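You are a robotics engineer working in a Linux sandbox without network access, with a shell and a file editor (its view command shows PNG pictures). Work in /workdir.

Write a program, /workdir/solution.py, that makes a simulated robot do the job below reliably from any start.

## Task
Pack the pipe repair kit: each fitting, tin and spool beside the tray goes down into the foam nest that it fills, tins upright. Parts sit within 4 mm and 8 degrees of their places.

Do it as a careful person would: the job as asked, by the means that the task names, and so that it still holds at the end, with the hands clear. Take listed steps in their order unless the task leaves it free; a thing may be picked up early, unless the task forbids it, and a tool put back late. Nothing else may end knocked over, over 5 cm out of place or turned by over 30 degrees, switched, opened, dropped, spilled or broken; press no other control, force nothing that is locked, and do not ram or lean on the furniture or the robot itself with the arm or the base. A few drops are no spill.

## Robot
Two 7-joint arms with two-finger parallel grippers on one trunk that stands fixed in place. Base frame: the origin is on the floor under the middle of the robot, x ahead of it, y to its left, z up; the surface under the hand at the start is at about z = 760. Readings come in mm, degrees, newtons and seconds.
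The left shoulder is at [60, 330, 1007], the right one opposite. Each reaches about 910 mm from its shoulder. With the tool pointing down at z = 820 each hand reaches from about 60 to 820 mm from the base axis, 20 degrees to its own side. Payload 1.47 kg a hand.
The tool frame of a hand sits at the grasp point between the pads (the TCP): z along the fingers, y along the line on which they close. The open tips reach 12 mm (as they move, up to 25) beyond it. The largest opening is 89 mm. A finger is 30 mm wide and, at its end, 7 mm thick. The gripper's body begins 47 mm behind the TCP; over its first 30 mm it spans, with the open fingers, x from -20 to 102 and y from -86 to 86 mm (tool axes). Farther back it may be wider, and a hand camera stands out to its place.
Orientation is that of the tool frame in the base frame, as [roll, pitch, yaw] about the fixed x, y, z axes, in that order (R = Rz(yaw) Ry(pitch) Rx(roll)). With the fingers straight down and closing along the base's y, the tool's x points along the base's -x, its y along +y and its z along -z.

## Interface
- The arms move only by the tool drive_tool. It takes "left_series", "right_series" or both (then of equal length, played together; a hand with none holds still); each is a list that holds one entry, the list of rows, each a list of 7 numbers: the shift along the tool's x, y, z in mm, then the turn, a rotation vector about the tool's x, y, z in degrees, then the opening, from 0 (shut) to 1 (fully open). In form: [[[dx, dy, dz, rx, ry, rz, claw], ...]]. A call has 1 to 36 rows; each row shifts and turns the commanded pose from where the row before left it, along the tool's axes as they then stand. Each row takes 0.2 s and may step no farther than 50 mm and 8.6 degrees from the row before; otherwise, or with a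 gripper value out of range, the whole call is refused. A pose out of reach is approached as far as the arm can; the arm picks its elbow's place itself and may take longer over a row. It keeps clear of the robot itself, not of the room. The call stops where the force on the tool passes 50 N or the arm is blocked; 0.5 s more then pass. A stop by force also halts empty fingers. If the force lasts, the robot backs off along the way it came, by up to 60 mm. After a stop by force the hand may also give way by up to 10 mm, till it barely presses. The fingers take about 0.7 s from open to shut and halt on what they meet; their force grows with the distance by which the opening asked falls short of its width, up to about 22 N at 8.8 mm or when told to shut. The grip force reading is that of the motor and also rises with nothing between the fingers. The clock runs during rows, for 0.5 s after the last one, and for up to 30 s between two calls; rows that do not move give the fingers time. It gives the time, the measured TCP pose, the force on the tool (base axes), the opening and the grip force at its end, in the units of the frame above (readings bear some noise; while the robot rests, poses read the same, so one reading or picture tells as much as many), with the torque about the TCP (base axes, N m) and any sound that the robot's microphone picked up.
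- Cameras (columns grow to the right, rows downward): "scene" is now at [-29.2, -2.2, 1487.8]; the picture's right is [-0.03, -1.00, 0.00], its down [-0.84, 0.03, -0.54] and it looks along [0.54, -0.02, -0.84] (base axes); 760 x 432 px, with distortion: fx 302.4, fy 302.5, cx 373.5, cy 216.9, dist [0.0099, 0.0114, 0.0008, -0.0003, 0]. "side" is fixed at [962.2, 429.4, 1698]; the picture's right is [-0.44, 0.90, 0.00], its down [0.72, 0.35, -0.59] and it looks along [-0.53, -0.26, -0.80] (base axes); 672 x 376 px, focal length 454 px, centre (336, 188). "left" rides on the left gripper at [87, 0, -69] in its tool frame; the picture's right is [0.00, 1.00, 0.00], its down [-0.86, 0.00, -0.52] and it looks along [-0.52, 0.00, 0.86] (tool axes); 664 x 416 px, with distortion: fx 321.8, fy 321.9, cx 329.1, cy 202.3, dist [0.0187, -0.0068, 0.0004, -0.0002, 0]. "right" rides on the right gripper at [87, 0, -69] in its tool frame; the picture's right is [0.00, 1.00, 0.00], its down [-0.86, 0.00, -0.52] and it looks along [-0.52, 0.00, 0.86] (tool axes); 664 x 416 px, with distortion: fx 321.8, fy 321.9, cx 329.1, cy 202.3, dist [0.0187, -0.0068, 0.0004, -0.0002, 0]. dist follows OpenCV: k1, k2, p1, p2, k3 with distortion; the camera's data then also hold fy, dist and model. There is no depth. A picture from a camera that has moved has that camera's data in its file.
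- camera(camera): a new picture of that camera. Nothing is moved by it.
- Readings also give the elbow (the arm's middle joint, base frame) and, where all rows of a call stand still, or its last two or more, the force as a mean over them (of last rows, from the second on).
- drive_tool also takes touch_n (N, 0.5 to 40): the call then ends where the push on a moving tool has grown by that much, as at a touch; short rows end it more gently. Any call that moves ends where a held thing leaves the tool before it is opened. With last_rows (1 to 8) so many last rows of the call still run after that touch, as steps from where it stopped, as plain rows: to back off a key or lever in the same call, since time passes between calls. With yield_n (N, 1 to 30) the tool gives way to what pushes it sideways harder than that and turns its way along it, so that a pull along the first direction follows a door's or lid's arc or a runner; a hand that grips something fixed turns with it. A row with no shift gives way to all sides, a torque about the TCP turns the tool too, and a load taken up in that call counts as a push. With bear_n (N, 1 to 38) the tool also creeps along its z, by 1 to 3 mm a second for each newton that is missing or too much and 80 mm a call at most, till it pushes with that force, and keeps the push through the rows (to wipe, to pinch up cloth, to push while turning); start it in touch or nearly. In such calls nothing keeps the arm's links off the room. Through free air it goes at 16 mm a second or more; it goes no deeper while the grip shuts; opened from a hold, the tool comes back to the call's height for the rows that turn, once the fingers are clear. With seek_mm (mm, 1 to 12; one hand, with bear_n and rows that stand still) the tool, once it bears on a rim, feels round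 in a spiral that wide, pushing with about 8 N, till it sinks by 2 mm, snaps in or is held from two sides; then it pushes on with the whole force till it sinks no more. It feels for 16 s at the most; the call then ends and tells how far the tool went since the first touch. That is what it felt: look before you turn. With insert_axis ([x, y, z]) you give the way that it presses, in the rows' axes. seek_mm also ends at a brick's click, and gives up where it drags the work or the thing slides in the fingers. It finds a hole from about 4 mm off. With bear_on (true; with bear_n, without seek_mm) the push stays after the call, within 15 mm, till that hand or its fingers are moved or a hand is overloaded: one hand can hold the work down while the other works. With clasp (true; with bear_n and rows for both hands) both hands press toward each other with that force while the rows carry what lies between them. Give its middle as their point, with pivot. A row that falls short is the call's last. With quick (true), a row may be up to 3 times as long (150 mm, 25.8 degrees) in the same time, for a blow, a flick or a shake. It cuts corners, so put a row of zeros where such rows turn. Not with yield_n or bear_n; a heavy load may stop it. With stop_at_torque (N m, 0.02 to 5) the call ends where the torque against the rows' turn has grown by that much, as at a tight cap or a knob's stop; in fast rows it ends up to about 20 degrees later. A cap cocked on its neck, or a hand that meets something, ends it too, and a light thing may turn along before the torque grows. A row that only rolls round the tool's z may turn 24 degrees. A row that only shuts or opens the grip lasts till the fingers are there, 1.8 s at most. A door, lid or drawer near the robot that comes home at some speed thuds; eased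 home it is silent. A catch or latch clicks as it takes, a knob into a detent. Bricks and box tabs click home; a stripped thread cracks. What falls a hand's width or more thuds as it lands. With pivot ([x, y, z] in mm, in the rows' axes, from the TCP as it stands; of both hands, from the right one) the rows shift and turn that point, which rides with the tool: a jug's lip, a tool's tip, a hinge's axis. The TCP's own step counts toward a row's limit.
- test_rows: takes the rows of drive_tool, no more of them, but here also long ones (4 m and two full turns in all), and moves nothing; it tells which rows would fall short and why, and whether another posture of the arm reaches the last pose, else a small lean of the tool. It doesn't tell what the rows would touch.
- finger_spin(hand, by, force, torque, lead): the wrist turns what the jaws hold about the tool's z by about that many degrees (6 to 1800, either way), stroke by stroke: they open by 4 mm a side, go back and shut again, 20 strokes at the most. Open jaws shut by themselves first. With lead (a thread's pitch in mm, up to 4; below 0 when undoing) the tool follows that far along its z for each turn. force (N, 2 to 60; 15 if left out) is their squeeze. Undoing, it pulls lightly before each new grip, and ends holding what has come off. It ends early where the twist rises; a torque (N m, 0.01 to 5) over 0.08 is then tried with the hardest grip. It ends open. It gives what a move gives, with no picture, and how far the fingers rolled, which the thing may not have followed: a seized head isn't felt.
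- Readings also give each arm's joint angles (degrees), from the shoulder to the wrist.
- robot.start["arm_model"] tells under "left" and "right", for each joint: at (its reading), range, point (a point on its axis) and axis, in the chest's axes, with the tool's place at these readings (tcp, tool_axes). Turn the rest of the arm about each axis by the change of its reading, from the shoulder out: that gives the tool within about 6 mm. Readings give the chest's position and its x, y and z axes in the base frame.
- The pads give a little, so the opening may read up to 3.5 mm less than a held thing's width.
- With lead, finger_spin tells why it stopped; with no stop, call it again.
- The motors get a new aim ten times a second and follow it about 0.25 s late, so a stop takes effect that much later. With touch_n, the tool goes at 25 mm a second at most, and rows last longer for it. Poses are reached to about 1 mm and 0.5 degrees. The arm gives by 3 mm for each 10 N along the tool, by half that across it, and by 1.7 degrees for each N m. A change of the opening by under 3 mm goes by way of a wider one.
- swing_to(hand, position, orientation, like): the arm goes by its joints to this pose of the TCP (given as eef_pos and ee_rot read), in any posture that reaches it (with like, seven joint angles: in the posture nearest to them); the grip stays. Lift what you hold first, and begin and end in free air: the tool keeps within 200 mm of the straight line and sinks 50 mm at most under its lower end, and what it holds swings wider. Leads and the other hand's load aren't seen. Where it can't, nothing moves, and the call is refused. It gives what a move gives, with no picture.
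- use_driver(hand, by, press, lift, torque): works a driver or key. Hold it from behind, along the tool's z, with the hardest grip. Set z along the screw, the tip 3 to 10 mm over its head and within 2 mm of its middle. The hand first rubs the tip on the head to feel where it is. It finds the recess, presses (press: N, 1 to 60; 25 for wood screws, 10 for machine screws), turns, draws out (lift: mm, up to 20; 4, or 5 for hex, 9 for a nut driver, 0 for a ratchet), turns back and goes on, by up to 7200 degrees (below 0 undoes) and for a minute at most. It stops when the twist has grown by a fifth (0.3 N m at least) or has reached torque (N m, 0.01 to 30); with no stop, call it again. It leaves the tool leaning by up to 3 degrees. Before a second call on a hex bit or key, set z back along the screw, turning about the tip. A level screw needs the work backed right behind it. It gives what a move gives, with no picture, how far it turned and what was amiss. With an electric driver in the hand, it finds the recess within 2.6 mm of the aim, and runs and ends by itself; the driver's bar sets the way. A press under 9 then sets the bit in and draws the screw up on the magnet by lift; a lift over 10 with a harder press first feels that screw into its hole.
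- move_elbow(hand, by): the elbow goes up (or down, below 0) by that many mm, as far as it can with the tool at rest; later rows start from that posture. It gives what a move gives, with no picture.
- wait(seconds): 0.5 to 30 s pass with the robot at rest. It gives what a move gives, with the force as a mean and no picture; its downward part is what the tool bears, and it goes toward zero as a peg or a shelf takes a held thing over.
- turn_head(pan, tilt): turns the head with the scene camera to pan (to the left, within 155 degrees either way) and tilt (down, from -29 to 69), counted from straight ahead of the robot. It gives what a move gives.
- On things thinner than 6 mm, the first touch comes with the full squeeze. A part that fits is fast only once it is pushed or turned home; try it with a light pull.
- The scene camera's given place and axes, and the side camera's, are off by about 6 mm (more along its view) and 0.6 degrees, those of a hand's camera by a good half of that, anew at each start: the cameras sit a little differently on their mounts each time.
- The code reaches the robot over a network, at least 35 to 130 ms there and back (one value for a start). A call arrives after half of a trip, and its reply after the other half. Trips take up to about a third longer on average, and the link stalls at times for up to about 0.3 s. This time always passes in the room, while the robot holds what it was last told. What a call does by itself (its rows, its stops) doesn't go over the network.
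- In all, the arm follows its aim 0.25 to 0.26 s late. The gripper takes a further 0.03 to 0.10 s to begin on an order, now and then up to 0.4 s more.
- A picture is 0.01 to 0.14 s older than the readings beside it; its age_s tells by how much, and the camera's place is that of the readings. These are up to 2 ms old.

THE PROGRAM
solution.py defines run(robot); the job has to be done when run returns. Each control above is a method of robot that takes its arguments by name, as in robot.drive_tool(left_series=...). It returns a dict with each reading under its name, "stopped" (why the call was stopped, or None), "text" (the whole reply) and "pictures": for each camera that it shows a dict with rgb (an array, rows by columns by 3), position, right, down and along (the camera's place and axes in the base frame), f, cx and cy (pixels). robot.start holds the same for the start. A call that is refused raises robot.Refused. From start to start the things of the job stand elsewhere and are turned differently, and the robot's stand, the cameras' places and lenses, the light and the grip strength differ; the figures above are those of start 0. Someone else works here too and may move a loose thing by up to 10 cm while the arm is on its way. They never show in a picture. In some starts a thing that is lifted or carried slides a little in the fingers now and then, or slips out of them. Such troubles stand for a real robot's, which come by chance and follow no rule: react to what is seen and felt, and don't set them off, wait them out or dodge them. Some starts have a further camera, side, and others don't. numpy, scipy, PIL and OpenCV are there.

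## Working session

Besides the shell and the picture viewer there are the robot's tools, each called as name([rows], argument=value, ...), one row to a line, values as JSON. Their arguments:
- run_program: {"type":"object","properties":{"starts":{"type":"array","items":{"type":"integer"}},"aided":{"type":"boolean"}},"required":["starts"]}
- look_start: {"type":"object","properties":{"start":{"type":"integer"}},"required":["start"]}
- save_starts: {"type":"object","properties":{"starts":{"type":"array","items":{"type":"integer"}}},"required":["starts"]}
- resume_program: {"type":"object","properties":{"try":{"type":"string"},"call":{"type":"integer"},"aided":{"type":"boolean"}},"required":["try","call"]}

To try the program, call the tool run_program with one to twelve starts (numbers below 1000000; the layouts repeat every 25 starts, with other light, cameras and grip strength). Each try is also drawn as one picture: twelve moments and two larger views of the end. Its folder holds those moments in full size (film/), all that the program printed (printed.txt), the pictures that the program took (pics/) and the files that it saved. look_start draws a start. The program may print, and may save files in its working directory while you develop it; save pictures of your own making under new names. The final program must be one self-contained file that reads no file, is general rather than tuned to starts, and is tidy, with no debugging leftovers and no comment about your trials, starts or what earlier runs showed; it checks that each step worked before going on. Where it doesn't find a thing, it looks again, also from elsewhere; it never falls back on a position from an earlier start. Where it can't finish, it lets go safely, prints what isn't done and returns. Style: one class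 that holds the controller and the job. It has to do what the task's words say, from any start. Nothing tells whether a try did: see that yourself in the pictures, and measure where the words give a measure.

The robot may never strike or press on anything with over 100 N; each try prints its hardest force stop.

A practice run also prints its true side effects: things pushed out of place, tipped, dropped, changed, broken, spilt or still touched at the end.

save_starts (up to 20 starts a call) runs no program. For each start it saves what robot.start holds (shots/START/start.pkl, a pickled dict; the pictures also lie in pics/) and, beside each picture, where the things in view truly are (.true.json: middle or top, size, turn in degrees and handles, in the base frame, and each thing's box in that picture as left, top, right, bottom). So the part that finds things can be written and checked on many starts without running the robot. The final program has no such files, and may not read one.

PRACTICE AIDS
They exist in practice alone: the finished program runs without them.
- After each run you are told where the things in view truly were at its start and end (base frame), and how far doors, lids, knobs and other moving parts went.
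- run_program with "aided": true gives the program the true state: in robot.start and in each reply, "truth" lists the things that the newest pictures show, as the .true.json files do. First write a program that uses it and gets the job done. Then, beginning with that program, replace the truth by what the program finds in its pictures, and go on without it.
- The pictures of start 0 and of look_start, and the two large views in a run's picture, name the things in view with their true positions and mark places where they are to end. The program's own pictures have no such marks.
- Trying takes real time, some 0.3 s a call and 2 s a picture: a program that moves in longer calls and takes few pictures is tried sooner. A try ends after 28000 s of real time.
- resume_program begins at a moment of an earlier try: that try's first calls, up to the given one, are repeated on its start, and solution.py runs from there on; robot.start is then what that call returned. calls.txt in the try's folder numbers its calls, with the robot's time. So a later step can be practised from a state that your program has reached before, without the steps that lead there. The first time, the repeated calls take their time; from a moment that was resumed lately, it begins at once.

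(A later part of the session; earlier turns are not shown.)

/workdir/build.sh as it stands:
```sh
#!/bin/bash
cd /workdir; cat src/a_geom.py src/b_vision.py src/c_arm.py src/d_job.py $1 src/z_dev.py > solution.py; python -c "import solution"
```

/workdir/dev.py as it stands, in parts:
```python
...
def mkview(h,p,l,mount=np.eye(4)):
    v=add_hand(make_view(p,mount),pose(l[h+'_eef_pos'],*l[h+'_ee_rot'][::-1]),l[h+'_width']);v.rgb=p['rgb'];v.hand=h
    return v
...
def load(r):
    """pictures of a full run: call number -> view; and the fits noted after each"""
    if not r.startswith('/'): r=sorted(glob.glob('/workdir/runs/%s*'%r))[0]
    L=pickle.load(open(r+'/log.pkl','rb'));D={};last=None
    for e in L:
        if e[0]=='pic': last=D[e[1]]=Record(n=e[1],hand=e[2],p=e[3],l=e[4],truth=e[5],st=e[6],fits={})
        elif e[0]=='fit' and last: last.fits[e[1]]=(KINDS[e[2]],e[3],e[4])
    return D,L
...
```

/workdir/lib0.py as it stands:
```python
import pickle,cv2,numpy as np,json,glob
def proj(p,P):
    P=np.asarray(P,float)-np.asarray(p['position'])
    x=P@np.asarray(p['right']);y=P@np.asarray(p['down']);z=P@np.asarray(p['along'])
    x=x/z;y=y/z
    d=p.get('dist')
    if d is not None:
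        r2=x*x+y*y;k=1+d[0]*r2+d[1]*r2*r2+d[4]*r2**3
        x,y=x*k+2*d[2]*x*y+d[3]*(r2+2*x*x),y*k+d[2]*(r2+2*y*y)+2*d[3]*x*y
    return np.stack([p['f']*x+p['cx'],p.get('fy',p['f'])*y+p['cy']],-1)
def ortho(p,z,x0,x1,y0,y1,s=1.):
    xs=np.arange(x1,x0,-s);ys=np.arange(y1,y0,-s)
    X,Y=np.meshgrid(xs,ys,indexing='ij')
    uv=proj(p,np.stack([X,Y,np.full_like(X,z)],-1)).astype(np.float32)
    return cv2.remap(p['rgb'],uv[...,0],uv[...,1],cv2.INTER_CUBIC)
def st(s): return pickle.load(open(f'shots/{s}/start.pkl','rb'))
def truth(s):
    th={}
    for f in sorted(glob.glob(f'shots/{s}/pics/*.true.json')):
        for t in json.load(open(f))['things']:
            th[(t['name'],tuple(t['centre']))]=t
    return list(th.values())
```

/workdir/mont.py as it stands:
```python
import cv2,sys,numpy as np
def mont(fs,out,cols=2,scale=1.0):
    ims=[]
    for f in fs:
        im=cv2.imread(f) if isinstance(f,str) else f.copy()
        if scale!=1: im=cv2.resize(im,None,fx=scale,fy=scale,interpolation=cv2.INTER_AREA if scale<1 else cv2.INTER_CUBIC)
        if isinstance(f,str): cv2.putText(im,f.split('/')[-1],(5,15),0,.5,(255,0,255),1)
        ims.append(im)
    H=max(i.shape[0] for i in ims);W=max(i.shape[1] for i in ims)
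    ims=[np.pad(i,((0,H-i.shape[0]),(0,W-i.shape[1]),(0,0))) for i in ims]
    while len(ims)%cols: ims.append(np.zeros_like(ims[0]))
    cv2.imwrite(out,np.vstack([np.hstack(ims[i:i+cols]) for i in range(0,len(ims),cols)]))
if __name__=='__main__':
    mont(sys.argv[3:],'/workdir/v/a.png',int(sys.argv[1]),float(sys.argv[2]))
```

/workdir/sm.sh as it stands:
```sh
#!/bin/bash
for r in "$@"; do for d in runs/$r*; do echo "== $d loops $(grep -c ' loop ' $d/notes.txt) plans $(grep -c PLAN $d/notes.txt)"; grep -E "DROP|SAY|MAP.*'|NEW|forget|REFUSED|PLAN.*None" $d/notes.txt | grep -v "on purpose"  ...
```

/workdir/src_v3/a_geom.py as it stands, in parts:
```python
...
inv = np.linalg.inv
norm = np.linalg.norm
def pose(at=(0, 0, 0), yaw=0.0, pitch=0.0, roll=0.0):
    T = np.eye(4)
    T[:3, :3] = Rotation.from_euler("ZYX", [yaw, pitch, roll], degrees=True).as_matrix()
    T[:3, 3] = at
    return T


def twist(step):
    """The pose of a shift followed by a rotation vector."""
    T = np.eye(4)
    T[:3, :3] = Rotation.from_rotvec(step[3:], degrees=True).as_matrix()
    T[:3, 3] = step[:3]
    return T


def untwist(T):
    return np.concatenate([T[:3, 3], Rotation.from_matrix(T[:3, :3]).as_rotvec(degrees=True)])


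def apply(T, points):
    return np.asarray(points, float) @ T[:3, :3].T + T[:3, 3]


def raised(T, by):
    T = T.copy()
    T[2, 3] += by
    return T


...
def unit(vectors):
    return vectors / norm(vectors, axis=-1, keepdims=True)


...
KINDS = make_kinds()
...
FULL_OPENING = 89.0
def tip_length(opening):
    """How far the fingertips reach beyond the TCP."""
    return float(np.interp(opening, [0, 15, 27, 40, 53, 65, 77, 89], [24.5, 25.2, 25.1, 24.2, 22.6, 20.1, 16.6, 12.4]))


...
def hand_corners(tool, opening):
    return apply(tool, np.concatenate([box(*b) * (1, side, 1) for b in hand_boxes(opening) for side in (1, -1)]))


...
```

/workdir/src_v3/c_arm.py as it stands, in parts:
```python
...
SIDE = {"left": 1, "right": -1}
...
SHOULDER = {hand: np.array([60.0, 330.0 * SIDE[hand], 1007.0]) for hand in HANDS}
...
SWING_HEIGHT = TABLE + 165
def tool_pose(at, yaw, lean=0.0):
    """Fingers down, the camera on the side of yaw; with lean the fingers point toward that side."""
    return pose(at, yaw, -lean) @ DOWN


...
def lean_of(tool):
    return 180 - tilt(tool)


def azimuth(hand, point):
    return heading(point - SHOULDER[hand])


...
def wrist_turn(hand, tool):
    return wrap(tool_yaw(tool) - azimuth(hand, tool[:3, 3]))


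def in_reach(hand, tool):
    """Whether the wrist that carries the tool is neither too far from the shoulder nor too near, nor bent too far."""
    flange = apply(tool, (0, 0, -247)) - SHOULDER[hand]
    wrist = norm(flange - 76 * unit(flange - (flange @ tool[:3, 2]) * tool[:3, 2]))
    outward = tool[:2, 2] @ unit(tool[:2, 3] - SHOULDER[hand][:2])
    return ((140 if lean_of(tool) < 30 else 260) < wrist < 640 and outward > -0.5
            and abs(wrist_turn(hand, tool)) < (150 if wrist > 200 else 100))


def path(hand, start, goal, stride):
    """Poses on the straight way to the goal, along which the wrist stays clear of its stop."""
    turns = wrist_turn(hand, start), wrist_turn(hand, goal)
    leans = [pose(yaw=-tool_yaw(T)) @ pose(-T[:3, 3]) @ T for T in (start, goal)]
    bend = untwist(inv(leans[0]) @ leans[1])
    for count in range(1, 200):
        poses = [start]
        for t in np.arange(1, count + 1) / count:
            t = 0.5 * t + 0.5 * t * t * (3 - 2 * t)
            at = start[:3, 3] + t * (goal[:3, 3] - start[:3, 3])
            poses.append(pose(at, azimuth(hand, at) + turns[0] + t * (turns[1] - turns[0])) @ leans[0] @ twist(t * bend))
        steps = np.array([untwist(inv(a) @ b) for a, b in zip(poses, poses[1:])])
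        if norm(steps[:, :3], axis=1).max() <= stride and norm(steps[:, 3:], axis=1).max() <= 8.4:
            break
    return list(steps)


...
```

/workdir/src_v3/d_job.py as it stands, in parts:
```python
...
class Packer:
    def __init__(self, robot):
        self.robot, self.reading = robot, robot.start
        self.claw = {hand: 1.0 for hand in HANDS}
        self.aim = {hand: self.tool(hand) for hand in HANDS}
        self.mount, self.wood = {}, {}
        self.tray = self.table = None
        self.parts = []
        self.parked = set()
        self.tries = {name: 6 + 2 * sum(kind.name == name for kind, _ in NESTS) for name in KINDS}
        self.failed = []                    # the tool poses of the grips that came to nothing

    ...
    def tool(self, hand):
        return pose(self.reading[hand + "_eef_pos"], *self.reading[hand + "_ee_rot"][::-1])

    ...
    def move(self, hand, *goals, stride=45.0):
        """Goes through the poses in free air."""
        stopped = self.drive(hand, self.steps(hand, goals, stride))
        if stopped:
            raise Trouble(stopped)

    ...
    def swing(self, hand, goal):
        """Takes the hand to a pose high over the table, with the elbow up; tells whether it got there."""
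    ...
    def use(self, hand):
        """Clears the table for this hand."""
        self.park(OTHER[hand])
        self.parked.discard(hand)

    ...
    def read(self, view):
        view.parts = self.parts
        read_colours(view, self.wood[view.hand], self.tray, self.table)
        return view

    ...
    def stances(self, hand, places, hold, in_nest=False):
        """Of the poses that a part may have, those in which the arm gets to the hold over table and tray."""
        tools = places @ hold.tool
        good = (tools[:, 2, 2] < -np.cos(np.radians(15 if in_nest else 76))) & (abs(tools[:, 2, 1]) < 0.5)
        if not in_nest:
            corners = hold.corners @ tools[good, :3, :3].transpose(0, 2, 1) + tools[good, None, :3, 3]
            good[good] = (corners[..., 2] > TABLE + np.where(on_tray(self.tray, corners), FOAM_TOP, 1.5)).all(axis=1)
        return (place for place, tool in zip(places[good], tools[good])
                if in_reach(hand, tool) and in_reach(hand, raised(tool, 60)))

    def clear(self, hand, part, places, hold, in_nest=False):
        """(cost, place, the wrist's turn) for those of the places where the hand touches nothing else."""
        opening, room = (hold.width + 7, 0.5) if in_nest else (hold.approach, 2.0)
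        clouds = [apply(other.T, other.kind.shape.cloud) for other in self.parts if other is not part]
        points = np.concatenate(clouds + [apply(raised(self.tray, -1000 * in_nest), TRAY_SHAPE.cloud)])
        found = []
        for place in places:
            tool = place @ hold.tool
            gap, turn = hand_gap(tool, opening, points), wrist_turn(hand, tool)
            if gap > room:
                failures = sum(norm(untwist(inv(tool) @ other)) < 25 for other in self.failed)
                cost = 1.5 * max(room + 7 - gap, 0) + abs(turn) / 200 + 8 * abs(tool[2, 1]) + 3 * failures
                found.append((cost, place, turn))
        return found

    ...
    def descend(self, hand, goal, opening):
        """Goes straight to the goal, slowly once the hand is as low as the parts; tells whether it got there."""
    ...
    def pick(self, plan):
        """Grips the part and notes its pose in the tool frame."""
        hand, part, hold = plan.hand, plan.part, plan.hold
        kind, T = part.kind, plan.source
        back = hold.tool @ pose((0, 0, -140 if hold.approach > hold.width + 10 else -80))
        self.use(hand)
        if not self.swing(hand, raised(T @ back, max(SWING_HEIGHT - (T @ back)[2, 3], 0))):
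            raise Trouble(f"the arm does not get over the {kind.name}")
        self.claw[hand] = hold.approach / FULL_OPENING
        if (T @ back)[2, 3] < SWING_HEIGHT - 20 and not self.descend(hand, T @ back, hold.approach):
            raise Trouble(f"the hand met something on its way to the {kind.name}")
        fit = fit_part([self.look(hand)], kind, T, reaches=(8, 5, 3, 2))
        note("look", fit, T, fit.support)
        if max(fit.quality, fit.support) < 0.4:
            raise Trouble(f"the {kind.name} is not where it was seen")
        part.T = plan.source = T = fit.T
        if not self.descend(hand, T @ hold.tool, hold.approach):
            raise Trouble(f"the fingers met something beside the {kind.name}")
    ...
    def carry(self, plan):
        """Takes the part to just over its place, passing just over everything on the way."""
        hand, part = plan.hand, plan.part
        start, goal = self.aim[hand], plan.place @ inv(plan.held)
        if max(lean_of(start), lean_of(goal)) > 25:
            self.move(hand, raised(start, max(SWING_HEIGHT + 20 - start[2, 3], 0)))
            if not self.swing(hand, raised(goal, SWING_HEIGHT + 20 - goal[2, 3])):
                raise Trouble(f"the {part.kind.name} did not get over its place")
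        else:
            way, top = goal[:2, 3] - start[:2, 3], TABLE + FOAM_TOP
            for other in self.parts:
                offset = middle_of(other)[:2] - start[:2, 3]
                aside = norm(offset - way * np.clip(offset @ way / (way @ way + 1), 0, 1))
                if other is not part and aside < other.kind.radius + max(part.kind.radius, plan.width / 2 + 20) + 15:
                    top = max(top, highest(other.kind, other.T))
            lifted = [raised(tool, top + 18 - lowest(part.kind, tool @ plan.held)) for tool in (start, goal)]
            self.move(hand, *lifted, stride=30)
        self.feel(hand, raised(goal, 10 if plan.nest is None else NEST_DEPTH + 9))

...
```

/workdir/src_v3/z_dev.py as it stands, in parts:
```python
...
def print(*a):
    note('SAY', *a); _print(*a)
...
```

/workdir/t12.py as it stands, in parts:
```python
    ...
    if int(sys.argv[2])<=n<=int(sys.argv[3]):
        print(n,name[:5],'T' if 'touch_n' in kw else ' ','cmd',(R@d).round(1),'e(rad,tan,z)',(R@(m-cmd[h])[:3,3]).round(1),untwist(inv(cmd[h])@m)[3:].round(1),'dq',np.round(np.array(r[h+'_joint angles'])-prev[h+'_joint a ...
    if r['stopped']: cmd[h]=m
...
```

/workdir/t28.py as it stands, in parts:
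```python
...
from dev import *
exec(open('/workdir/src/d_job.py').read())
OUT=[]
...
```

run_program(starts=[28,30,31,33,34,36], aided=true)

```text
start 28: the program ran to its end; ended at 878 s after 477 calls; force stops 0; side effects: none; picture: runs/015_start28/film.png
truly, at the start (base frame, mm): cement tin middle [461.0, -419.0, 796.0], turned -44.0 degrees; primer tin middle [579.0, 435.0, 792.0], turned -93.0 degrees; slip coupling middle [271.0, 416.0, 787.0], turned 151.0 degrees; slip coupling middle [396.0, -305.0, 787.0], turned -125.0 degrees; slip coupling middle [573.0, -191.0, 787.0], turned -47.0 degrees; thread tape spool middle [465.0, 459.0, 771.0], turned -59.0 degrees; thread tape spool middle [293.0, -381.0, 771.0], turned 51.0 degrees; slip cross middle [596.0, -292.0, 777.0], turned -154.0 degrees; slip tee middle [404.0, 363.0, 777.0], turned 177.0 degrees; slip tee middle [277.0, -147.0, 777.0], turned 98.0 degrees; red-handled valve middle [476.0, -243.0, 790.0], turned 124.0 degrees; slip elbow middle [587.0, 331.0, 777.0], turned -119.0 degrees; slip elbow middle [281.0, 343.0, 777.0], turned 5.0 degrees; brass hex plug middle [278.0, 271.0, 775.0], turned -61.0 degrees; brass hex plug middle [654.0, 448.0, 775.0], turned -111.0 degrees; pipe end cap middle [294.0, 118.0, 773.0], turned 36.0 degrees
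truly, at the end (base frame, mm): cement tin middle [562.0, 233.0, 804.0], turned 29.0 degrees; primer tin middle [560.0, 167.0, 800.0], turned -135.0 degrees; slip coupling middle [561.0, 106.0, 795.0], turned 104.0 degrees; slip coupling middle [562.0, 51.0, 795.0], turned -117.0 degrees; slip coupling middle [561.0, -5.0, 795.0], turned -33.0 degrees; thread tape spool middle [558.0, -86.0, 779.0], turned -119.0 degrees; thread tape spool middle [480.0, -86.0, 779.0], turned 89.0 degrees; slip cross middle [477.0, 221.0, 785.0], turned -90.0 degrees; slip tee middle [479.0, 23.0, 785.0], turned -90.0 degrees; slip tee middle [479.0, 122.0, 785.0], turned 90.0 degrees; red-handled valve middle [388.0, 213.0, 798.0], turned 90.0 degrees; slip elbow middle [587.0, 331.0, 777.0], turned -119.0 degrees; slip elbow middle [384.0, 118.0, 785.0], turned -91.0 degrees; brass hex plug middle [370.0, -28.0, 783.0], turned -152.0 degrees; brass hex plug middle [376.0, 45.0, 783.0], turned -180.0 degrees; pipe end cap middle [392.0, -111.0, 781.0], turned 25.0 degrees
let go on purpose; the commanded pose is now the measured one
let go on purpose; the commanded pose is now the measured one
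stopped in row 4 (left hand): the held thing left the tool; the commanded pose is now the measured one
let go on purpose; the commanded pose is now the measured one
stopped in row 3 (right hand): the held thing left the tool; the commanded pose is now the measured one
stopped in row 3 (left hand): the held thing left the tool; the commanded pose is now the measured one
stopped in row 3 (left hand): the held thing left the tool; the commanded pose is now the measured one
let go on purpose; the commanded pose is now the measured one
let go on purpose; the commanded pose is now the measured one
the hand met something on its way to the valve
not packed: plug, elbow

start 30: the program ran to its end; ended at 793 s after 439 calls; force stops 0; side effects: none; picture: runs/015_start30/film.png
truly, at the start (base frame, mm): cement tin middle [516.0, -257.0, 796.0], turned -162.0 degrees; primer tin middle [560.0, 430.0, 792.0], turned 178.0 degrees; slip coupling middle [664.0, 167.0, 787.0], turned -53.0 degrees; slip coupling middle [620.0, -183.0, 787.0], turned 83.0 degrees; slip coupling middle [509.0, -333.0, 787.0], turned -179.0 degrees; thread tape spool middle [569.0, 530.0, 771.0], turned 161.0 degrees; thread tape spool middle [392.0, -370.0, 771.0], turned 151.0 degrees; slip cross middle [503.0, -153.0, 777.0], turned -73.0 degrees; slip tee middle [388.0, 461.0, 777.0], turned 127.0 degrees; slip tee middle [271.0, -21.0, 777.0], turned -124.0 degrees; red-handled valve middle [291.0, -294.0, 790.0], turned 57.0 degrees; slip elbow middle [277.0, 535.0, 777.0], turned 61.0 degrees; slip elbow middle [263.0, 282.0, 777.0], turned -177.0 degrees; brass hex plug middle [492.0, 433.0, 775.0], turned -73.0 degrees; brass hex plug middle [649.0, 392.0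, 775.0], turned 129.0 degrees; pipe end cap middle [279.0, 464.0, 773.0], turned -30.0 degrees
truly, at the end (base frame, mm): cement tin middle [561.0, 282.0, 804.0], turned -99.0 degrees; primer tin middle [280.0, -41.0, 792.0], turned 159.0 degrees; slip coupling middle [561.0, 157.0, 795.0], turned -57.0 degrees; slip coupling middle [562.0, 45.0, 795.0], turned 107.0 degrees; slip coupling middle [562.0, 102.0, 795.0], turned -151.0 degrees; thread tape spool middle [559.0, -35.0, 779.0], turned 96.0 degrees; thread tape spool middle [480.0, -36.0, 779.0], turned -150.0 degrees; slip cross middle [478.0, 271.0, 785.0], turned -1.0 degrees; slip tee middle [479.0, 171.0, 785.0], turned 90.0 degrees; slip tee middle [479.0, 72.0, 785.0], turned -90.0 degrees; red-handled valve middle [387.0, 263.0, 798.0], turned 90.0 degrees; slip elbow middle [385.0, 89.0, 785.0], turned 0.0 degrees; slip elbow middle [385.0, 170.0, 785.0], turned -90.0 degrees; brass hex plug middle [371.0, 22.0, 783.0], turned -149.0 degrees; brass hex plug middle [423.0, 20.0, 783.0], turned 96.0 degrees; pipe end cap middle [367.0, -24.0, 781.0], turned -107.0 degrees
let go on purpose; the commanded pose is now the measured one
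let go on purpose; the commanded pose is now the measured one
let go on purpose; the commanded pose is now the measured one
the arm does not get over the primer tin
the arm does not get over the primer tin
the arm does not get over the primer tin
the arm does not get over the primer tin
the arm does not get over the primer tin
the arm does not get over the primer tin
let go on purpose; the commanded pose is now the measured one
not packed: primer tin

start 31: the program ran to its end; ended at 778 s after 443 calls; force stops 0; side effects: none; picture: runs/015_start31/film.png
truly, at the start (base frame, mm): cement tin middle [517.0, -465.0, 796.0], turned -58.0 degrees; primer tin middle [616.0, 389.0, 792.0], turned 162.0 degrees; slip coupling middle [668.0, 2.0, 787.0], turned -90.0 degrees; slip coupling middle [577.0, -304.0, 787.0], turned 112.0 degrees; slip coupling middle [665.0, -194.0, 787.0], turned 164.0 degrees; thread tape spool middle [481.0, 403.0, 771.0], turned -165.0 degrees; thread tape spool middle [491.0, -371.0, 771.0], turned 134.0 degrees; slip cross middle [665.0, -101.0, 777.0], turned 178.0 degrees; slip tee middle [384.0, 314.0, 777.0], turned -176.0 degrees; slip tee middle [486.0, -276.0, 777.0], turned 7.0 degrees; red-handled valve middle [300.0, -354.0, 790.0], turned 171.0 degrees; slip elbow middle [533.0, 287.0, 777.0], turned -42.0 degrees; slip elbow middle [331.0, 396.0, 777.0], turned 180.0 degrees; brass hex plug middle [288.0, 223.0, 775.0], turned -101.0 degrees; brass hex plug middle [661.0, 304.0, 775.0], turned -51.0 degrees; pipe end cap middle [254.0, -11.0, 773.0], turned -160.0 degrees
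truly, at the end (base frame, mm): cement tin middle [561.0, 182.0, 804.0], turned 18.0 degrees; primer tin middle [562.0, 115.0, 800.0], turned 123.0 degrees; slip coupling middle [562.0, 56.0, 795.0], turned -70.0 degrees; slip coupling middle [562.0, 1.0, 795.0], turned 158.0 degrees; slip coupling middle [562.0, -55.0, 795.0], turned -179.0 degrees; thread tape spool middle [560.0, -135.0, 779.0], turned 145.0 degrees; thread tape spool middle [482.0, -136.0, 779.0], turned 165.0 degrees; slip cross middle [478.0, 172.0, 785.0], turned -180.0 degrees; slip tee middle [479.0, -27.0, 785.0], turned -90.0 degrees; slip tee middle [480.0, 72.0, 785.0], turned 90.0 degrees; red-handled valve middle [386.0, 163.0, 798.0], turned -90.0 degrees; slip elbow middle [384.0, 69.0, 785.0], turned -90.0 degrees; slip elbow middle [384.0, -11.0, 785.0], turned 1.0 degrees; brass hex plug middle [424.0, -80.0, 783.0], turned -149.0 degrees; brass hex plug middle [371.0, -77.0, 783.0], turned -90.0 degrees; pipe end cap middle [419.0, -127.0, 781.0], turned -162.0 degrees
let go on purpose; the commanded pose is now the measured one
let go on purpose; the commanded pose is now the measured one
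let go on purpose; the commanded pose is now the measured one
let go on purpose; the commanded pose is now the measured one
let go on purpose; the commanded pose is now the measured one
all parts are in their nests

start 33: the program ran to its end; ended at 775 s after 417 calls; force stops 0; side effects: none; picture: runs/015_start33/film.png
truly, at the start (base frame, mm): cement tin middle [637.0, -364.0, 796.0], turned -157.0 degrees; primer tin middle [564.0, 349.0, 792.0], turned 77.0 degrees; slip coupling middle [478.0, 357.0, 787.0], turned 168.0 degrees; slip coupling middle [314.0, -189.0, 787.0], turned 35.0 degrees; slip coupling middle [643.0, -61.0, 787.0], turned 100.0 degrees; thread tape spool middle [667.0, 435.0, 771.0], turned -49.0 degrees; thread tape spool middle [538.0, -421.0, 771.0], turned 126.0 degrees; slip cross middle [527.0, -223.0, 777.0], turned -48.0 degrees; slip tee middle [453.0, 460.0, 777.0], turned 170.0 degrees; slip tee middle [364.0, -271.0, 777.0], turned -97.0 degrees; red-handled valve middle [278.0, -289.0, 790.0], turned -116.0 degrees; slip elbow middle [665.0, 139.0, 777.0], turned 21.0 degrees; slip elbow middle [286.0, 50.0, 777.0], turned -27.0 degrees; brass hex plug middle [269.0, 168.0, 775.0], turned -172.0 degrees; brass hex plug middle [652.0, 248.0, 775.0], turned 100.0 degrees; pipe end cap middle [279.0, -27.0, 773.0], turned 30.0 degrees
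truly, at the end (base frame, mm): cement tin middle [561.0, 233.0, 804.0], turned -104.0 degrees; primer tin middle [562.0, 166.0, 800.0], turned 68.0 degrees; slip coupling middle [562.0, 107.0, 795.0], turned 148.0 degrees; slip coupling middle [561.0, 51.0, 795.0], turned 60.0 degrees; slip coupling middle [560.0, -5.0, 795.0], turned 107.0 degrees; thread tape spool middle [482.0, -85.0, 779.0], turned -105.0 degrees; thread tape spool middle [559.0, -84.0, 779.0], turned 165.0 degrees; slip cross middle [477.0, 221.0, 785.0], turned 0.0 degrees; slip tee middle [479.0, 121.0, 785.0], turned 90.0 degrees; slip tee middle [479.0, 22.0, 785.0], turned -90.0 degrees; red-handled valve middle [387.0, 213.0, 798.0], turned -90.0 degrees; slip elbow middle [384.0, 119.0, 785.0], turned -90.0 degrees; slip elbow middle [385.0, 40.0, 785.0], turned 0.0 degrees; brass hex plug middle [371.0, -27.0, 783.0], turned 152.0 degrees; brass hex plug middle [424.0, -31.0, 783.0], turned 90.0 degrees; pipe end cap middle [368.0, -73.0, 781.0], turned 17.0 degrees
the fingers did not close on the spool
let go on purpose; the commanded pose is now the measured one
let go on purpose; the commanded pose is now the measured one
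let go on purpose; the commanded pose is now the measured one
let go on purpose; the commanded pose is now the measured one
let go on purpose; the commanded pose is now the measured one
all parts are in their nests

start 34: the program ran to its end; ended at 954 s after 500 calls; force stops 0; side effects: none; picture: runs/015_start34/film.png
truly, at the start (base frame, mm): cement tin middle [661.0, -229.0, 796.0], turned -11.0 degrees; primer tin middle [541.0, 453.0, 792.0], turned -144.0 degrees; slip coupling middle [457.0, 476.0, 787.0], turned 113.0 degrees; slip coupling middle [565.0, -189.0, 787.0], turned 111.0 degrees; slip coupling middle [664.0, 0.0, 787.0], turned 0.0 degrees; thread tape spool middle [386.0, 507.0, 771.0], turned -179.0 degrees; thread tape spool middle [273.0, -319.0, 771.0], turned 76.0 degrees; slip cross middle [485.0, -221.0, 777.0], turned -171.0 degrees; slip tee middle [430.0, 383.0, 777.0], turned 170.0 degrees; slip tee middle [372.0, -199.0, 777.0], turned -76.0 degrees; red-handled valve middle [270.0, 36.0, 790.0], turned 118.0 degrees; slip elbow middle [277.0, 513.0, 777.0], turned -160.0 degrees; slip elbow middle [318.0, 386.0, 777.0], turned 34.0 degrees; brass hex plug middle [278.0, 179.0, 775.0], turned 83.0 degrees; brass hex plug middle [515.0, 377.0, 775.0], turned -145.0 degrees; pipe end cap middle [246.0, 271.0, 773.0], turned 165.0 degrees
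truly, at the end (base frame, mm): cement tin middle [561.0, 282.0, 804.0], turned 43.0 degrees; primer tin middle [562.0, 215.0, 800.0], turned -179.0 degrees; slip coupling middle [560.0, 157.0, 795.0], turned 70.0 degrees; slip coupling middle [561.0, 100.0, 795.0], turned 139.0 degrees; slip coupling middle [562.0, 46.0, 795.0], turned 4.0 degrees; thread tape spool middle [559.0, -36.0, 779.0], turned 120.0 degrees; thread tape spool middle [482.0, -36.0, 779.0], turned 107.0 degrees; slip cross middle [478.0, 272.0, 785.0], turned -90.0 degrees; slip tee middle [480.0, 171.0, 785.0], turned 90.0 degrees; slip tee middle [479.0, 71.0, 785.0], turned -90.0 degrees; red-handled valve middle [388.0, 264.0, 798.0], turned 90.0 degrees; slip elbow middle [384.0, 168.0, 785.0], turned -90.0 degrees; slip elbow middle [385.0, 88.0, 785.0], turned 0.0 degrees; brass hex plug middle [371.0, 24.0, 783.0], turned -150.0 degrees; brass hex plug middle [423.0, 19.0, 783.0], turned 145.0 degrees; pipe end cap middle [420.0, -26.0, 781.0], turned 118.0 degrees
let go on purpose; the commanded pose is now the measured one
the arm does not get over the cap
let go on purpose; the commanded pose is now the measured one
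let go on purpose; the commanded pose is now the measured one
the plug did not get over its place
stopped in row 6 (right hand): the held thing left the tool; the commanded pose is now the measured one
let go on purpose; the commanded pose is now the measured one
let go on purpose; the commanded pose is now the measured one
all parts are in their nests

start 36: the program ran to its end; ended at 869 s after 466 calls; force stops 0; side effects: none; picture: runs/015_start36/film.png
truly, at the start (base frame, mm): cement tin middle [633.0, -445.0, 796.0], turned -137.0 degrees; primer tin middle [548.0, 247.0, 792.0], turned 128.0 degrees; slip coupling middle [647.0, 89.0, 787.0], turned 64.0 degrees; slip coupling middle [279.0, -497.0, 787.0], turned 10.0 degrees; slip coupling middle [638.0, -248.0, 787.0], turned -92.0 degrees; thread tape spool middle [552.0, 345.0, 771.0], turned -55.0 degrees; thread tape spool middle [521.0, -471.0, 771.0], turned -59.0 degrees; slip cross middle [497.0, -316.0, 777.0], turned -64.0 degrees; slip tee middle [312.0, 238.0, 777.0], turned -142.0 degrees; slip tee middle [382.0, -329.0, 777.0], turned 123.0 degrees; red-handled valve middle [290.0, -359.0, 790.0], turned -100.0 degrees; slip elbow middle [638.0, 235.0, 777.0], turned 27.0 degrees; slip elbow middle [365.0, 363.0, 777.0], turned 101.0 degrees; brass hex plug middle [254.0, 100.0, 775.0], turned 94.0 degrees; brass hex plug middle [265.0, 14.0, 775.0], turned 90.0 degrees; pipe end cap middle [287.0, -146.0, 773.0], turned 44.0 degrees
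truly, at the end (base frame, mm): cement tin middle [562.0, 133.0, 804.0], turned -75.0 degrees; primer tin middle [561.0, 65.0, 800.0], turned 110.0 degrees; slip coupling middle [561.0, -49.0, 795.0], turned 45.0 degrees; slip coupling middle [562.0, 7.0, 795.0], turned 96.0 degrees; slip coupling middle [562.0, -105.0, 795.0], turned -74.0 degrees; thread tape spool middle [560.0, -184.0, 779.0], turned -120.0 degrees; thread tape spool middle [482.0, -186.0, 779.0], turned -18.0 degrees; slip cross middle [478.0, 122.0, 785.0], turned 0.0 degrees; slip tee middle [312.0, 238.0, 777.0], turned -142.0 degrees; slip tee middle [480.0, 21.0, 785.0], turned 90.0 degrees; red-handled valve middle [388.0, 113.0, 798.0], turned -90.0 degrees; slip elbow middle [385.0, -60.0, 785.0], turned 0.0 degrees; slip elbow middle [385.0, 18.0, 785.0], turned -90.0 degrees; brass hex plug middle [479.0, -81.0, 783.0], turned 23.0 degrees; brass hex plug middle [371.0, -127.0, 783.0], turned 151.0 degrees; pipe end cap middle [369.0, -173.0, 781.0], turned 40.0 degrees
let go on purpose; the commanded pose is now the measured one
let go on purpose; the commanded pose is now the measured one
let go on purpose; the commanded pose is now the measured one
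stopped in row 3 (right hand): the held thing left the tool; the commanded pose is now the measured one
stopped in row 3 (right hand): the held thing left the tool; the commanded pose is now the measured one
stopped in row 3 (left hand): the held thing left the tool; the commanded pose is now the measured one
let go on purpose; the commanded pose is now the measured one
the fingers did not close on the plug
stopped in row 3 (right hand): the held thing left the tool; the commanded pose is now the measured one
let go on purpose; the commanded pose is now the measured one
not packed: plug, tee
```

```bash
cd /workdir && N=40 ./sm.sh 015_start36 | sed -n 1,40p; N=40 ./sm.sh 015_start30; 
```

```text
== runs/015_start36 loops 1 plans 28
 77 DROP cap 9 13 [418.5 -179.0 849.3] [-52.5 -148.5 89.3]
 86 NEW cap [375.3 -142.9 796.1] 0.00 0.84
106 DROP plug 10 12 [373.1 -127.9 855.1] [-97.8 -97.4 95.1]
115 NEW plug [371.6 -133.1 790.1] 60.03 0.73
115 PLAN right plug None [371.6 -133.1 790.1] 60.03 17.21 60.00 195.40
135 NEW plug [299.7 -141.3 775.5] 0.00 0.78
156 DROP tray [44.8 -17.1 0.0 0.0 0.0 4.1]
162 DROP plug 2 10 [475.7 -150.0 877.8] [4.6 -119.8 117.8]
171 NEW plug [469.8 -83.4 783.6] 91.22 0.53
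171 PLAN right plug None [469.8 -83.4 783.6] 91.22 1.24 0.00 290.20
178 SAY stopped in row 3 (right hand): the held thing left the tool; the commanded pose is now the measured on
187 NEW plug [470.9 -82.5 783.0] 89.96 0.59
187 PLAN right plug None [470.9 -82.5 783.0] 89.96 1.07 0.00 320.00
194 SAY stopped in row 3 (right hand): the held thing left the tool; the commanded pose is now the measured on
203 NEW plug [471.2 -81.9 782.7] 89.41 0.61
203 PLAN left plug None [471.2 -81.9 782.7] 89.41 1.11 0.00 349.70
211 SAY stopped in row 3 (left hand): the held thing left the tool; the commanded pose is now the measured one
220 NEW plug [470.3 -82.3 782.2] 92.38 0.62
220 PLAN right plug None [470.3 -82.3 782.2] 92.38 2.45 0.00 386.20
228 DROP plug 6 14 [469.6 -76.8 845.4] [-1.1 -47.0 85.4]
237 NEW plug [473.0 -81.4 783.6] 90.49 0.62
237 PLAN left plug None [473.0 -81.4 783.6] 90.49 0.83 0.00 425.50
243 SAY the fingers did not close on the plug
252 NEW plug [478.4 -82.0 782.6] 92.12 0.65
252 PLAN right plug None [478.4 -82.0 782.6] 92.12 2.14 0.00 463.50
260 SAY stopped in row 3 (right hand): the held thing left the tool; the commanded pose is now the measured on
269 NEW plug [479.5 -81.8 782.7] 90.29 0.62
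322 PLAN left spool None [552.1 344.6 771.3] 0.00 0.00 0.00 606.80
369 DROP coupling 22 29 [536.6 -88.2 892.2] [65.4 -58.0 132.2]
378 NEW coupling [506.7 -125.1 810.0] 0.00 0.74
466 SAY not packed: plug, tee
== runs/015_start30 loops 0 plans 29
 77 DROP tee 7 14 [424.4 49.3 844.4] [-45.3 -71.4 84.4]
 86 NEW tee [356.1 31.4 800.2] 13.97 0.93
145 DROP tray [-51.6 1.8 0.0 0.0 0.0 1.3]
196 PLAN left cross None [502.5 -152.2 776.7] 0.00 10.00 10.00 348.00
203 DROP cross 2 8 [502.4 -151.8 875.9] [31.9 -273.0 115.9]
212 NEW cross [497.4 -143.4 776.7] 0.00 0.96
245 DROP primer tin 5 15 [560.7 367.1 888.7] [90.3 245.9 128.7]
254 NEW primer tin [614.2 456.2 780.7] 91.92 0.69
254 PLAN left primer tin None [614.2 456.2 780.7] 91.92 22.17 70.00 443.80
255 REFUSED swing_to it found no way there; nothing moved
256 SAY the arm does not get over the primer tin
264 NEW primer tin [614.9 456.4 780.7] 88.97 0.75
264 PLAN left primer tin None [614.9 456.4 780.7] 88.97 29.79 60.00 463.00
265 REFUSED swing_to it found no way there; nothing moved
266 SAY the arm does not get over the primer tin
274 NEW primer tin [614.8 456.4 781.2] 89.33 0.76
274 PLAN left primer tin None [614.8 456.4 781.2] 89.33 29.58 60.00 482.50
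275 REFUSED swing_to it found no way there; nothing moved
276 SAY the arm does not get over the primer tin
284 NEW primer tin [614.9 456.5 781.2] 89.05 0.77
284 PLAN left primer tin None [614.9 456.5 781.2] 89.05 24.14 70.00 501.40
285 REFUSED swing_to it found no way there; nothing moved
286 SAY the arm does not get over the primer tin
294 NEW primer tin [614.8 456.4 780.7] 89.71 0.76
294 PLAN left primer tin None [614.8 456.4 780.7] 89.71 29.83 60.00 520.90
295 REFUSED swing_to it found no way there; nothing moved
296 SAY the arm does not get over the primer tin
304 NEW primer tin [614.8 456.6 781.3] 89.32 0.75
304 PLAN left primer tin None [614.8 456.6 781.3] 89.32 30.05 60.00 539.00
305 REFUSED swing_to it found no way there; nothing moved
306 SAY the arm does not get over the primer tin
314 NEW primer tin [614.7 456.4 781.0] 89.58 0.76
314 PLAN left primer tin None [614.7 456.4 781.0] 89.58 22.13 70.00 557.00
334 NEW primer tin [279.7 -40.8 792.4] 0.00 0.88
341 DROP valve 26 30 [385.3 262.0 880.4] [-85.3 141.1 120.4]
350 NEW valve [385.5 245.4 804.0] 13.61 0.82
390 PLAN right cement tin None [515.3 -255.7 796.7] 0.00 0.00 0.00 703.40
439 SAY not packed: primer tin
```

```bash
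cd /workdir && N=60 ./sm.sh 015_start28 | grep -E "plug|SAY|valve|REF" | head -30;  N=60 ./sm.sh 015_start34 | head -32; python - <<'E'
from dev import *
for r,ns in (('015_start30',(255,256,265,266)),('015_start34',None)):
    D,L=load(r);C={e[1]:e for e in L if e[0]=='call'}
    if ns is None:
        ns=[int(l.split()[0]) for l in open(glob.glob('runs/%s*'%r)[0]+'/notes.txt') if 'get over' in l]
    for n in ns:
        if n in C:
            e=C[n];h='left' if 'left' in str(e[3])[:40] else 'right'
            print(n,e[2],str(e[3])[:150] if e[2]=='swing_to' else len(list(e[3].values())[0][0]),e[4][h+'_eef_pos'],e[4][h+'_ee_rot'],e[4][h+'_joint angles'],e[4]['text'][:200].replace('\n',' '))
E
```

```text
 77 DROP plug 14 17 [368.7 -26.8 855.0] [-101.9 -97.3 95.0]
 86 NEW plug [363.6 -26.0 791.4] 67.67 0.75
 86 PLAN left plug None [363.6 -26.0 791.4] 67.67 17.69 50.00 150.10
107 NEW plug [299.2 -19.5 775.5] 0.00 0.77
160 DROP plug 7 11 [422.0 -29.9 859.0] [-49.0 -100.4 99.0]
169 NEW plug [376.6 44.0 784.1] 89.98 0.65
169 PLAN left plug None [376.6 44.0 784.1] 89.98 1.20 0.00 301.60
176 SAY stopped in row 4 (left hand): the held thing left the tool; the commanded pose is now the measured one
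185 NEW plug [375.3 43.6 784.2] 91.34 0.63
185 PLAN right plug None [375.3 43.6 784.2] 91.34 1.37 0.00 331.80
193 DROP plug 6 8 [375.4 51.1 839.2] [-95.8 -19.6 79.2]
202 NEW plug [376.3 45.1 782.9] 90.89 0.66
202 PLAN right plug None [376.3 45.1 782.9] 90.89 1.13 0.00 366.90
209 SAY stopped in row 3 (right hand): the held thing left the tool; the commanded pose is now the measured on
218 NEW plug [373.9 45.8 782.8] 88.88 0.68
218 PLAN left plug None [373.9 45.8 782.8] 88.88 1.12 0.00 398.80
226 SAY stopped in row 3 (left hand): the held thing left the tool; the commanded pose is now the measured one
235 NEW plug [375.2 45.2 784.0] 91.71 0.64
235 PLAN left plug None [375.2 45.2 784.0] 91.71 1.71 0.00 428.50
242 SAY stopped in row 3 (left hand): the held thing left the tool; the commanded pose is now the measured one
251 NEW plug [375.8 45.1 782.2] 90.64 0.65
251 PLAN right plug None [375.8 45.1 782.2] 90.64 0.64 0.00 465.30
259 DROP plug 5 9 [376.9 51.9 843.6] [-94.3 -18.7 83.6]
268 NEW plug [375.5 45.4 782.7] 90.71 0.65
311 REFUSED swing_to it found no way there; nothing moved
376 REFUSED swing_to it found no way there; nothing moved
378 SAY the hand met something on its way to the valve
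387 NEW valve [475.7 -243.2 790.0] 0.00 0.88
388 REFUSED swing_to it found no way there; nothing moved
477 SAY not packed: plug, elbow
== runs/015_start34 loops 6 plans 30
 65 DROP cap 7 12 [359.3 -35.9 848.0] [-112.1 -156.5 88.0]
 74 NEW cap [272.4 -165.7 772.7] 87.58 0.94
 74 PLAN left cap None [272.4 -165.7 772.7] 87.58 37.58 50.00 134.40
 76 REFUSED swing_to it found no way there; nothing moved
 78 SAY the arm does not get over the cap
 86 NEW cap [272.2 -165.4 773.1] 89.30 0.93
 86 PLAN left cap None [272.2 -165.4 773.1] 89.30 20.31 70.00 161.70
 94 REFUSED swing_to it found no way there; nothing moved
108 NEW cap [279.0 -159.3 773.1] 0.00 0.95
142 DROP plug 10 13 [423.0 21.2 843.5] [-48.0 -98.9 83.5]
151 NEW plug [400.9 45.5 798.5] 0.00 0.60
157 DROP tray [-35.0 14.1 0.0 0.0 0.0 4.4]
163 DROP plug 4 9 [346.2 30.0 879.2] [-124.9 -90.3 119.2]
172 NEW plug [369.5 23.0 787.5] 139.33 0.63
172 PLAN right plug None [369.5 23.0 787.5] 139.33 2.39 50.00 323.00
181 REFUSED swing_to it found no way there; nothing moved
182 SAY the plug did not get over its place
197 NEW plug [369.8 22.8 787.5] 139.60 0.64
197 PLAN left plug None [369.8 22.8 787.5] 139.60 0.42 50.00 372.40
218 NEW plug [300.7 -59.3 773.8] 93.41 0.91
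218 PLAN right plug None [300.7 -59.3 773.8] 93.41 23.41 70.00 420.10
226 SAY stopped in row 6 (right hand): the held thing left the tool; the commanded pose is now the measured on
234 NEW plug [300.6 -59.7 773.5] 92.67 0.85
234 PLAN left plug None [300.6 -59.7 773.5] 92.67 22.70 70.00 452.10
256 NEW plug [299.5 -59.5 775.5] 0.00 0.83
263 DROP plug 6 13 [373.6 -11.4 880.8] [-97.9 -132.2 120.8]
272 NEW plug [325.0 -42.2 775.5] 0.00 0.75
368 PLAN left plug None [325.0 -42.2 775.5] 0.00 20.00 20.00 709.00
376 DROP plug 6 8 [293.6 -59.1 883.3] [-177.4 -179.9 123.3]
385 NEW plug [310.8 -53.2 775.5] 0.00 0.85
465 PLAN right cement tin None [661.0 -229.4 796.7] 0.00 0.00 0.00 882.80
256 drive_tool 18 [651.5, 481.4, 930.5] [176.7, 20.0, 17.5] [-14.0, 62.0, -8.4, 26.2, 10.9, 112.0, 1.1] clock: 452.9 left_eef_pos: [651.5, 481.4, 930.5] left_ee_rot: [176.7, 20.0, 17.5] left_ft_force: [0.0, 0.4, 0.8] left_moment: [-0.03, -0.01, 0.01] left_width: 0.2 left_finger_force: 23.2 left_joint an
266 drive_tool 17 [653.9, 484.1, 952.9] [175.4, 17.7, -15.5] [-11.8, 63.3, -4.8, 19.9, -0.5, 114.6, -29.5] clock: 471.9 left_eef_pos: [653.9, 484.1, 952.9] left_ee_rot: [175.4, 17.7, -15.5] left_ft_force: [0.3, 0.4, -0.5] left_moment: [-0.02, 0.01, 0.01] left_width: 0.1 left_finger_force: 21.2 left_joint a
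78 drive_tool 11 [219.7, -140.1, 930.1] [-179.7, 32.8, -111.5] [52.1, 35.6, 38.9, 81.5, -33.1, 102.1, -17.8] clock: 150.9 left_eef_pos: [219.7, -140.1, 930.1] left_ee_rot: [-179.7, 32.8, -111.5] left_ft_force: [0.4, -1.4, 0.0] left_moment: [0.02, 0.0, 0.0] left_width: 0.1 left_finger_force: 19.2 left_joint a
182 drive_tool 10 [296.4, 180.9, 946.7] [-179.6, -44.9, 2.8] [64.4, 13.5, 15.9, 113.2, -59.1, 58.4, 111.7] clock: 346.5 left_eef_pos: [300.0, 519.7, 1000.1] left_ee_rot: [180.0, 0.1, 99.9] left_ft_force: [1.0, -0.4, -0.8] left_moment: [-0.04, 0.0, 0.01] left_width: 0.0 left_finger_force: 21.4 left_joint an
```

```bash
cd /workdir && cat > t31.py <<'E'
from dev import *
print([ (j['range']) for j in st(0)['arm_model']['left']['joints']] if 'joints' in st(0)['arm_model']['left'] else st(0)['arm_model']['left'].keys())
def wr(hand,tool):
    flange = apply(tool, (0, 0, -247)) - SHOULDER[hand]
    return norm(flange - 76 * unit(flange - (flange @ tool[:3, 2]) * tool[:3, 2])),tool[:2, 2] @ unit(tool[:2, 3] - SHOULDER[hand][:2])
for r in sorted(glob.glob('/workdir/runs/01[2345]_start*')):
    L=pickle.load(open(r+'/log.pkl','rb'));C={e[1]:e for e in L if e[0] in('call','pic')}
    for l in open(r+'/notes.txt'):
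        if 'REFUSED' in l:
            n=int(l.split()[0]);e=C.get(n+1)
            if not e or e[0]!='call' or e[2]!='drive_tool': continue
            h=[k for k in e[3] if k.endswith('series')][0][:-7];p=C[max(k for k in C if k<n)][4]
            T=pose(p[h+'_eef_pos'],*p[h+'_ee_rot'][::-1])
            m=n+1
            while True:
                rows=C[m][3][h+'_series'][0]
                for row in rows: T=T@twist(np.array(row[:6]))
                if len(rows)<36: break
                m+=1
            q=C[m][4];A=pose(q[h+'_eef_pos'],*q[h+'_ee_rot'][::-1]);err=norm(untwist(inv(T)@A))
            if err>4: print(r[-11:],n,h[0],T[:3,3].round(),'lean %.0f turn %.0f wrist %.0f out %.2f'%(lean_of(T),wrist_turn(h,T),*wr(h,T)),in_reach(h,T),'err %.0f'%err,'| got %.0f %.2f'%wr(h,A),np.round(q[h+'_joint angles']).astype(int))
E
python t31.py | head -60
```

```text
dict_keys(['at', 'range', 'point', 'axis', 'slides', 'tcp', 'tool_axes'])
013_start17 1122 r [638. 121. 913.] lean 0 turn -38 wrist 675 out -0.00 False err 21 | got 649 0.07 [38 65  1 24 -3 87 25]
014_start25 190 l [655. -42. 951.] lean 0 turn 124 wrist 655 out -0.00 False err 6 | got 649 0.00 [ 33  62  -6  24   6  94 123]
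014_start25 204 l [656. -42. 950.] lean 0 turn -49 wrist 654 out 0.00 False err 5 | got 648 0.01 [ 28  60  12  29  -9  91 -47]
015_start28 376 l [ 475. -244.  926.] lean 0 turn 88 wrist 653 out 0.00 False err 6 | got 648 0.00 [ 50  63  15  27 -13  90  92]
015_start30 255 l [661. 490. 925.] lean 22 turn 12 wrist 662 out -0.35 False err 16 | got 649 -0.34 [-14  62  -8  26  11 112   1]
015_start30 265 l [678. 507. 925.] lean 30 turn 10 wrist 710 out -0.46 False err 60 | got 649 -0.30 [-12  63  -5  20   0 115 -30]
015_start30 275 l [682. 501. 925.] lean 30 turn 11 wrist 715 out -0.47 False err 59 | got 649 -0.29 [-11  63  -4  21  -2 114 -28]
015_start30 285 l [677. 445. 925.] lean 24 turn 17 wrist 675 out -0.38 False err 18 | got 648 -0.30 [ -5  68  -7  15  -5 115   6]
015_start30 295 l [680. 496. 925.] lean 30 turn 12 wrist 714 out -0.48 False err 56 | got 649 -0.31 [-10  61  -6  24  -1 113 -26]
015_start30 305 l [679. 507. 925.] lean 30 turn 11 wrist 712 out -0.46 False err 61 | got 649 -0.30 [-12  61  -3  24  -2 113 -29]
015_start31 172 l [288. -92. 945.] lean 51 turn 114 wrist 509 out -0.21 True err 9 | got 501 -0.18 [ 66  22  16  99 -43  93 150]
015_start33 262 l [645. -60. 951.] lean 0 turn -138 wrist 656 out 0.00 False err 7 | got 649 0.00 [  30   62   16   25  -14   94 -135]
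015_start34 76 l [ 206. -242.  922.] lean 38 turn -56 wrist 633 out -0.34 True err 105 | got 561 -0.41 [ 52  36  39  82 -33 102 -18]
015_start34 94 l [ 267. -144.  943.] lean 70 turn 7 wrist 263 out 0.93 True err 5 | got 261 0.93 [ 20  24  58 154  23 -64 -26]
015_start34 181 r [286. 200. 947.] lean 50 turn -67 wrist 463 out 0.30 True err 22 | got 441 0.33 [ 64  14  16 113 -59  58 112]
```

```bash
cd /workdir && python - <<'E'
p='src/c_arm.py';s=open(p).read()
s=s.replace('''< wrist < 640 and''','''< wrist < 645 and''')
s=s.replace('''def path(hand,''','''def aloft(tool, height=SWING_HEIGHT):
    return raised(tool, max(height - tool[2, 3], 0))


def path(hand,''')
i=s.index('@cache')
s=s[:i]+'''def make_hold(tool, width, depth, cost):
    """A way to hold a part, from the pose in its frame of the line between the pads, which the tips pass by depth."""
    approach = min(width + 16, FULL_OPENING)
    return Record(tool=tool @ pose((0, 0, depth - tip_length(width))), cost=cost, width=width, approach=approach,
                  back=pose((0, 0, -140 if approach > width + 10 else -80)),
                  corners=np.concatenate([hand_corners(np.eye(4), opening) for opening in (width, approach)]))


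@cache
def holds(name, leaning=False):
    """Ways to hold a kind of part, cheapest first: from above or, if asked, from any side."""
    kind, found = KINDS[name], []
    rises = (0, 5, -5, -10) if kind.flipped is None else (0, 5)
    variants = list(product(range(-180, 180, 10), rises, (12, 8, 5, 1))) if leaning else [(0, 0, 5)]
    for x, y, closing, width, height in kind.grips:
        for turn, (lean, rise, depth) in product((90, -90) if kind.turns % 2 else (90,), variants):
            cost = 2.0 * (width > kind.grips[0][3]) + abs(lean) / 60 + abs(rise) / 8 + abs(9 - depth) / 4
            found.append(make_hold(tool_pose((x, y, height + 5 + rise), closing + turn, lean), width, depth, cost))
    if leaning and kind.turns in (0, 6):
        # Only the ends of a round part can be gripped when it lies in a groove.
        for way, turn, depth in product((0, 20, 40), (0, 180), (8, 1, -2, -5)):
            tool = pose((0, 0, kind.height / 2), way, roll=90) @ pose(yaw=turn)
            found.append(make_hold(tool, kind.height, depth, 2 - depth / 10))
    return sorted(found, key=lambda hold: hold.cost)

'''
open(p,'w').write(s)
p='src/d_job.py';s=open(p).read()
s=s.replace('''        return (place for place, tool in zip(places[good], tools[good])
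                if in_reach(hand, tool) and in_reach(hand, raised(tool, 60)))
''','''        return (place for place, tool in zip(places[good], tools[good]) if all(
            in_reach(hand, T) for T in [tool] + ([raised(tool, 60)] if in_nest else [aloft(tool), aloft(tool @ hold.back)])))
''')
s=s.replace('''                cost = 1.5 * max(room + 7 - gap, 0) + abs(turn) / 200 + 8 * abs(tool[2, 1]) + 3 * failures
''','''                across = max(-SIDE[hand] * azimuth(hand, tool[:3, 3]) - 45, 0) * lean_of(tool) / 200
                cost = 1.5 * max(room + 7 - gap, 0) + abs(turn) / 200 + 8 * abs(tool[2, 1]) + across + 3 * failures
''')
s=s.replace('''        back = hold.tool @ pose((0, 0, -140 if hold.approach > hold.width + 10 else -80))
        self.use(hand)
        if not self.swing(hand, raised(T @ back, max(SWING_HEIGHT - (T @ back)[2, 3], 0))):
''','''        standoff = T @ hold.tool @ hold.back
        self.use(hand)
        if not self.swing(hand, aloft(standoff)):
''')
s=s.replace('''if (T @ back)[2, 3] < SWING_HEIGHT - 20 and not self.descend(hand, T @ back, hold.approach):''','''if standoff[2, 3] < SWING_HEIGHT - 20 and not self.descend(hand, standoff, hold.approach):''')
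s=s.replace('''            self.move(hand, raised(start, max(SWING_HEIGHT + 20 - start[2, 3], 0)))
            if not self.swing(hand, raised(goal, SWING_HEIGHT + 20 - goal[2, 3])):''','''            self.move(hand, aloft(start, SWING_HEIGHT + 20))
            if not self.swing(hand, aloft(goal, SWING_HEIGHT + 20)):''')
s=s.replace("name: 6 + 2 * sum(","name: 9 + 3 * sum(")
open(p,'w').write(s)
E
(python t28.py 015_start36:162 015_start28:160 015_start30:245 015_start34:65,163  > o1.txt & python t28.py 013_start17:333 013_start22:207 013_start15:141 > o2.txt; wait); cat o1.txt o2.txt
```

```text
36 162 plug 10.2s [] plug [470. -83. 784.] tilt 91 q0.53 | true (array([ 0.,  0., -1.]), 90) | plan ('l', None, 90, 10, 10, 2.5) 5.3s
28 160 plug 11.9s [] plug [377.  44. 784.] tilt 90 q0.65 | true (array([-1., -1., -1.]), 90) | plan ('r', None, 90, 9, 10, 2.2) 4.7s
30 245 primer 4.4s [] primer tin [614. 456. 781.] tilt 92 q0.69 | true (array([-0., -1.,  0.]), 90) | plan ('l', None, 0, 28, 70, 3.4) 1.5s
34 65 cap 4.5s [] cap [ 272. -166.  773.] tilt 88 q0.94 | true [] | plan ('l', None, 0, 38, 50, 2.8) 2.2s
34 163 plug 8.0s [] plug [369.  23. 788.] tilt 139 q0.63 | true (array([-0.,  0.,  1.]), 137) | plan ('l', None, 90, 20, 30, 5.2) 2.7s
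17 333 plug 4.8s [] plug [381.  78. 781.] tilt 96 q0.77 | true (array([ 2., -0.,  2.]), 100) | plan None 4.6s
22 207 cap 4.5s [] cap [386. -20. 781.] tilt 90 q0.82 | true (array([ 0., -0., -0.]), 89) | plan ('r', None, 90, 1, 0, 2.5) 14.2s
15 141 cap 4.1s [] cap [420. -77. 782.] tilt 179 q0.91 | true [] | plan ('l', None, 180, 1, 0, 5.2) 28.4s
```

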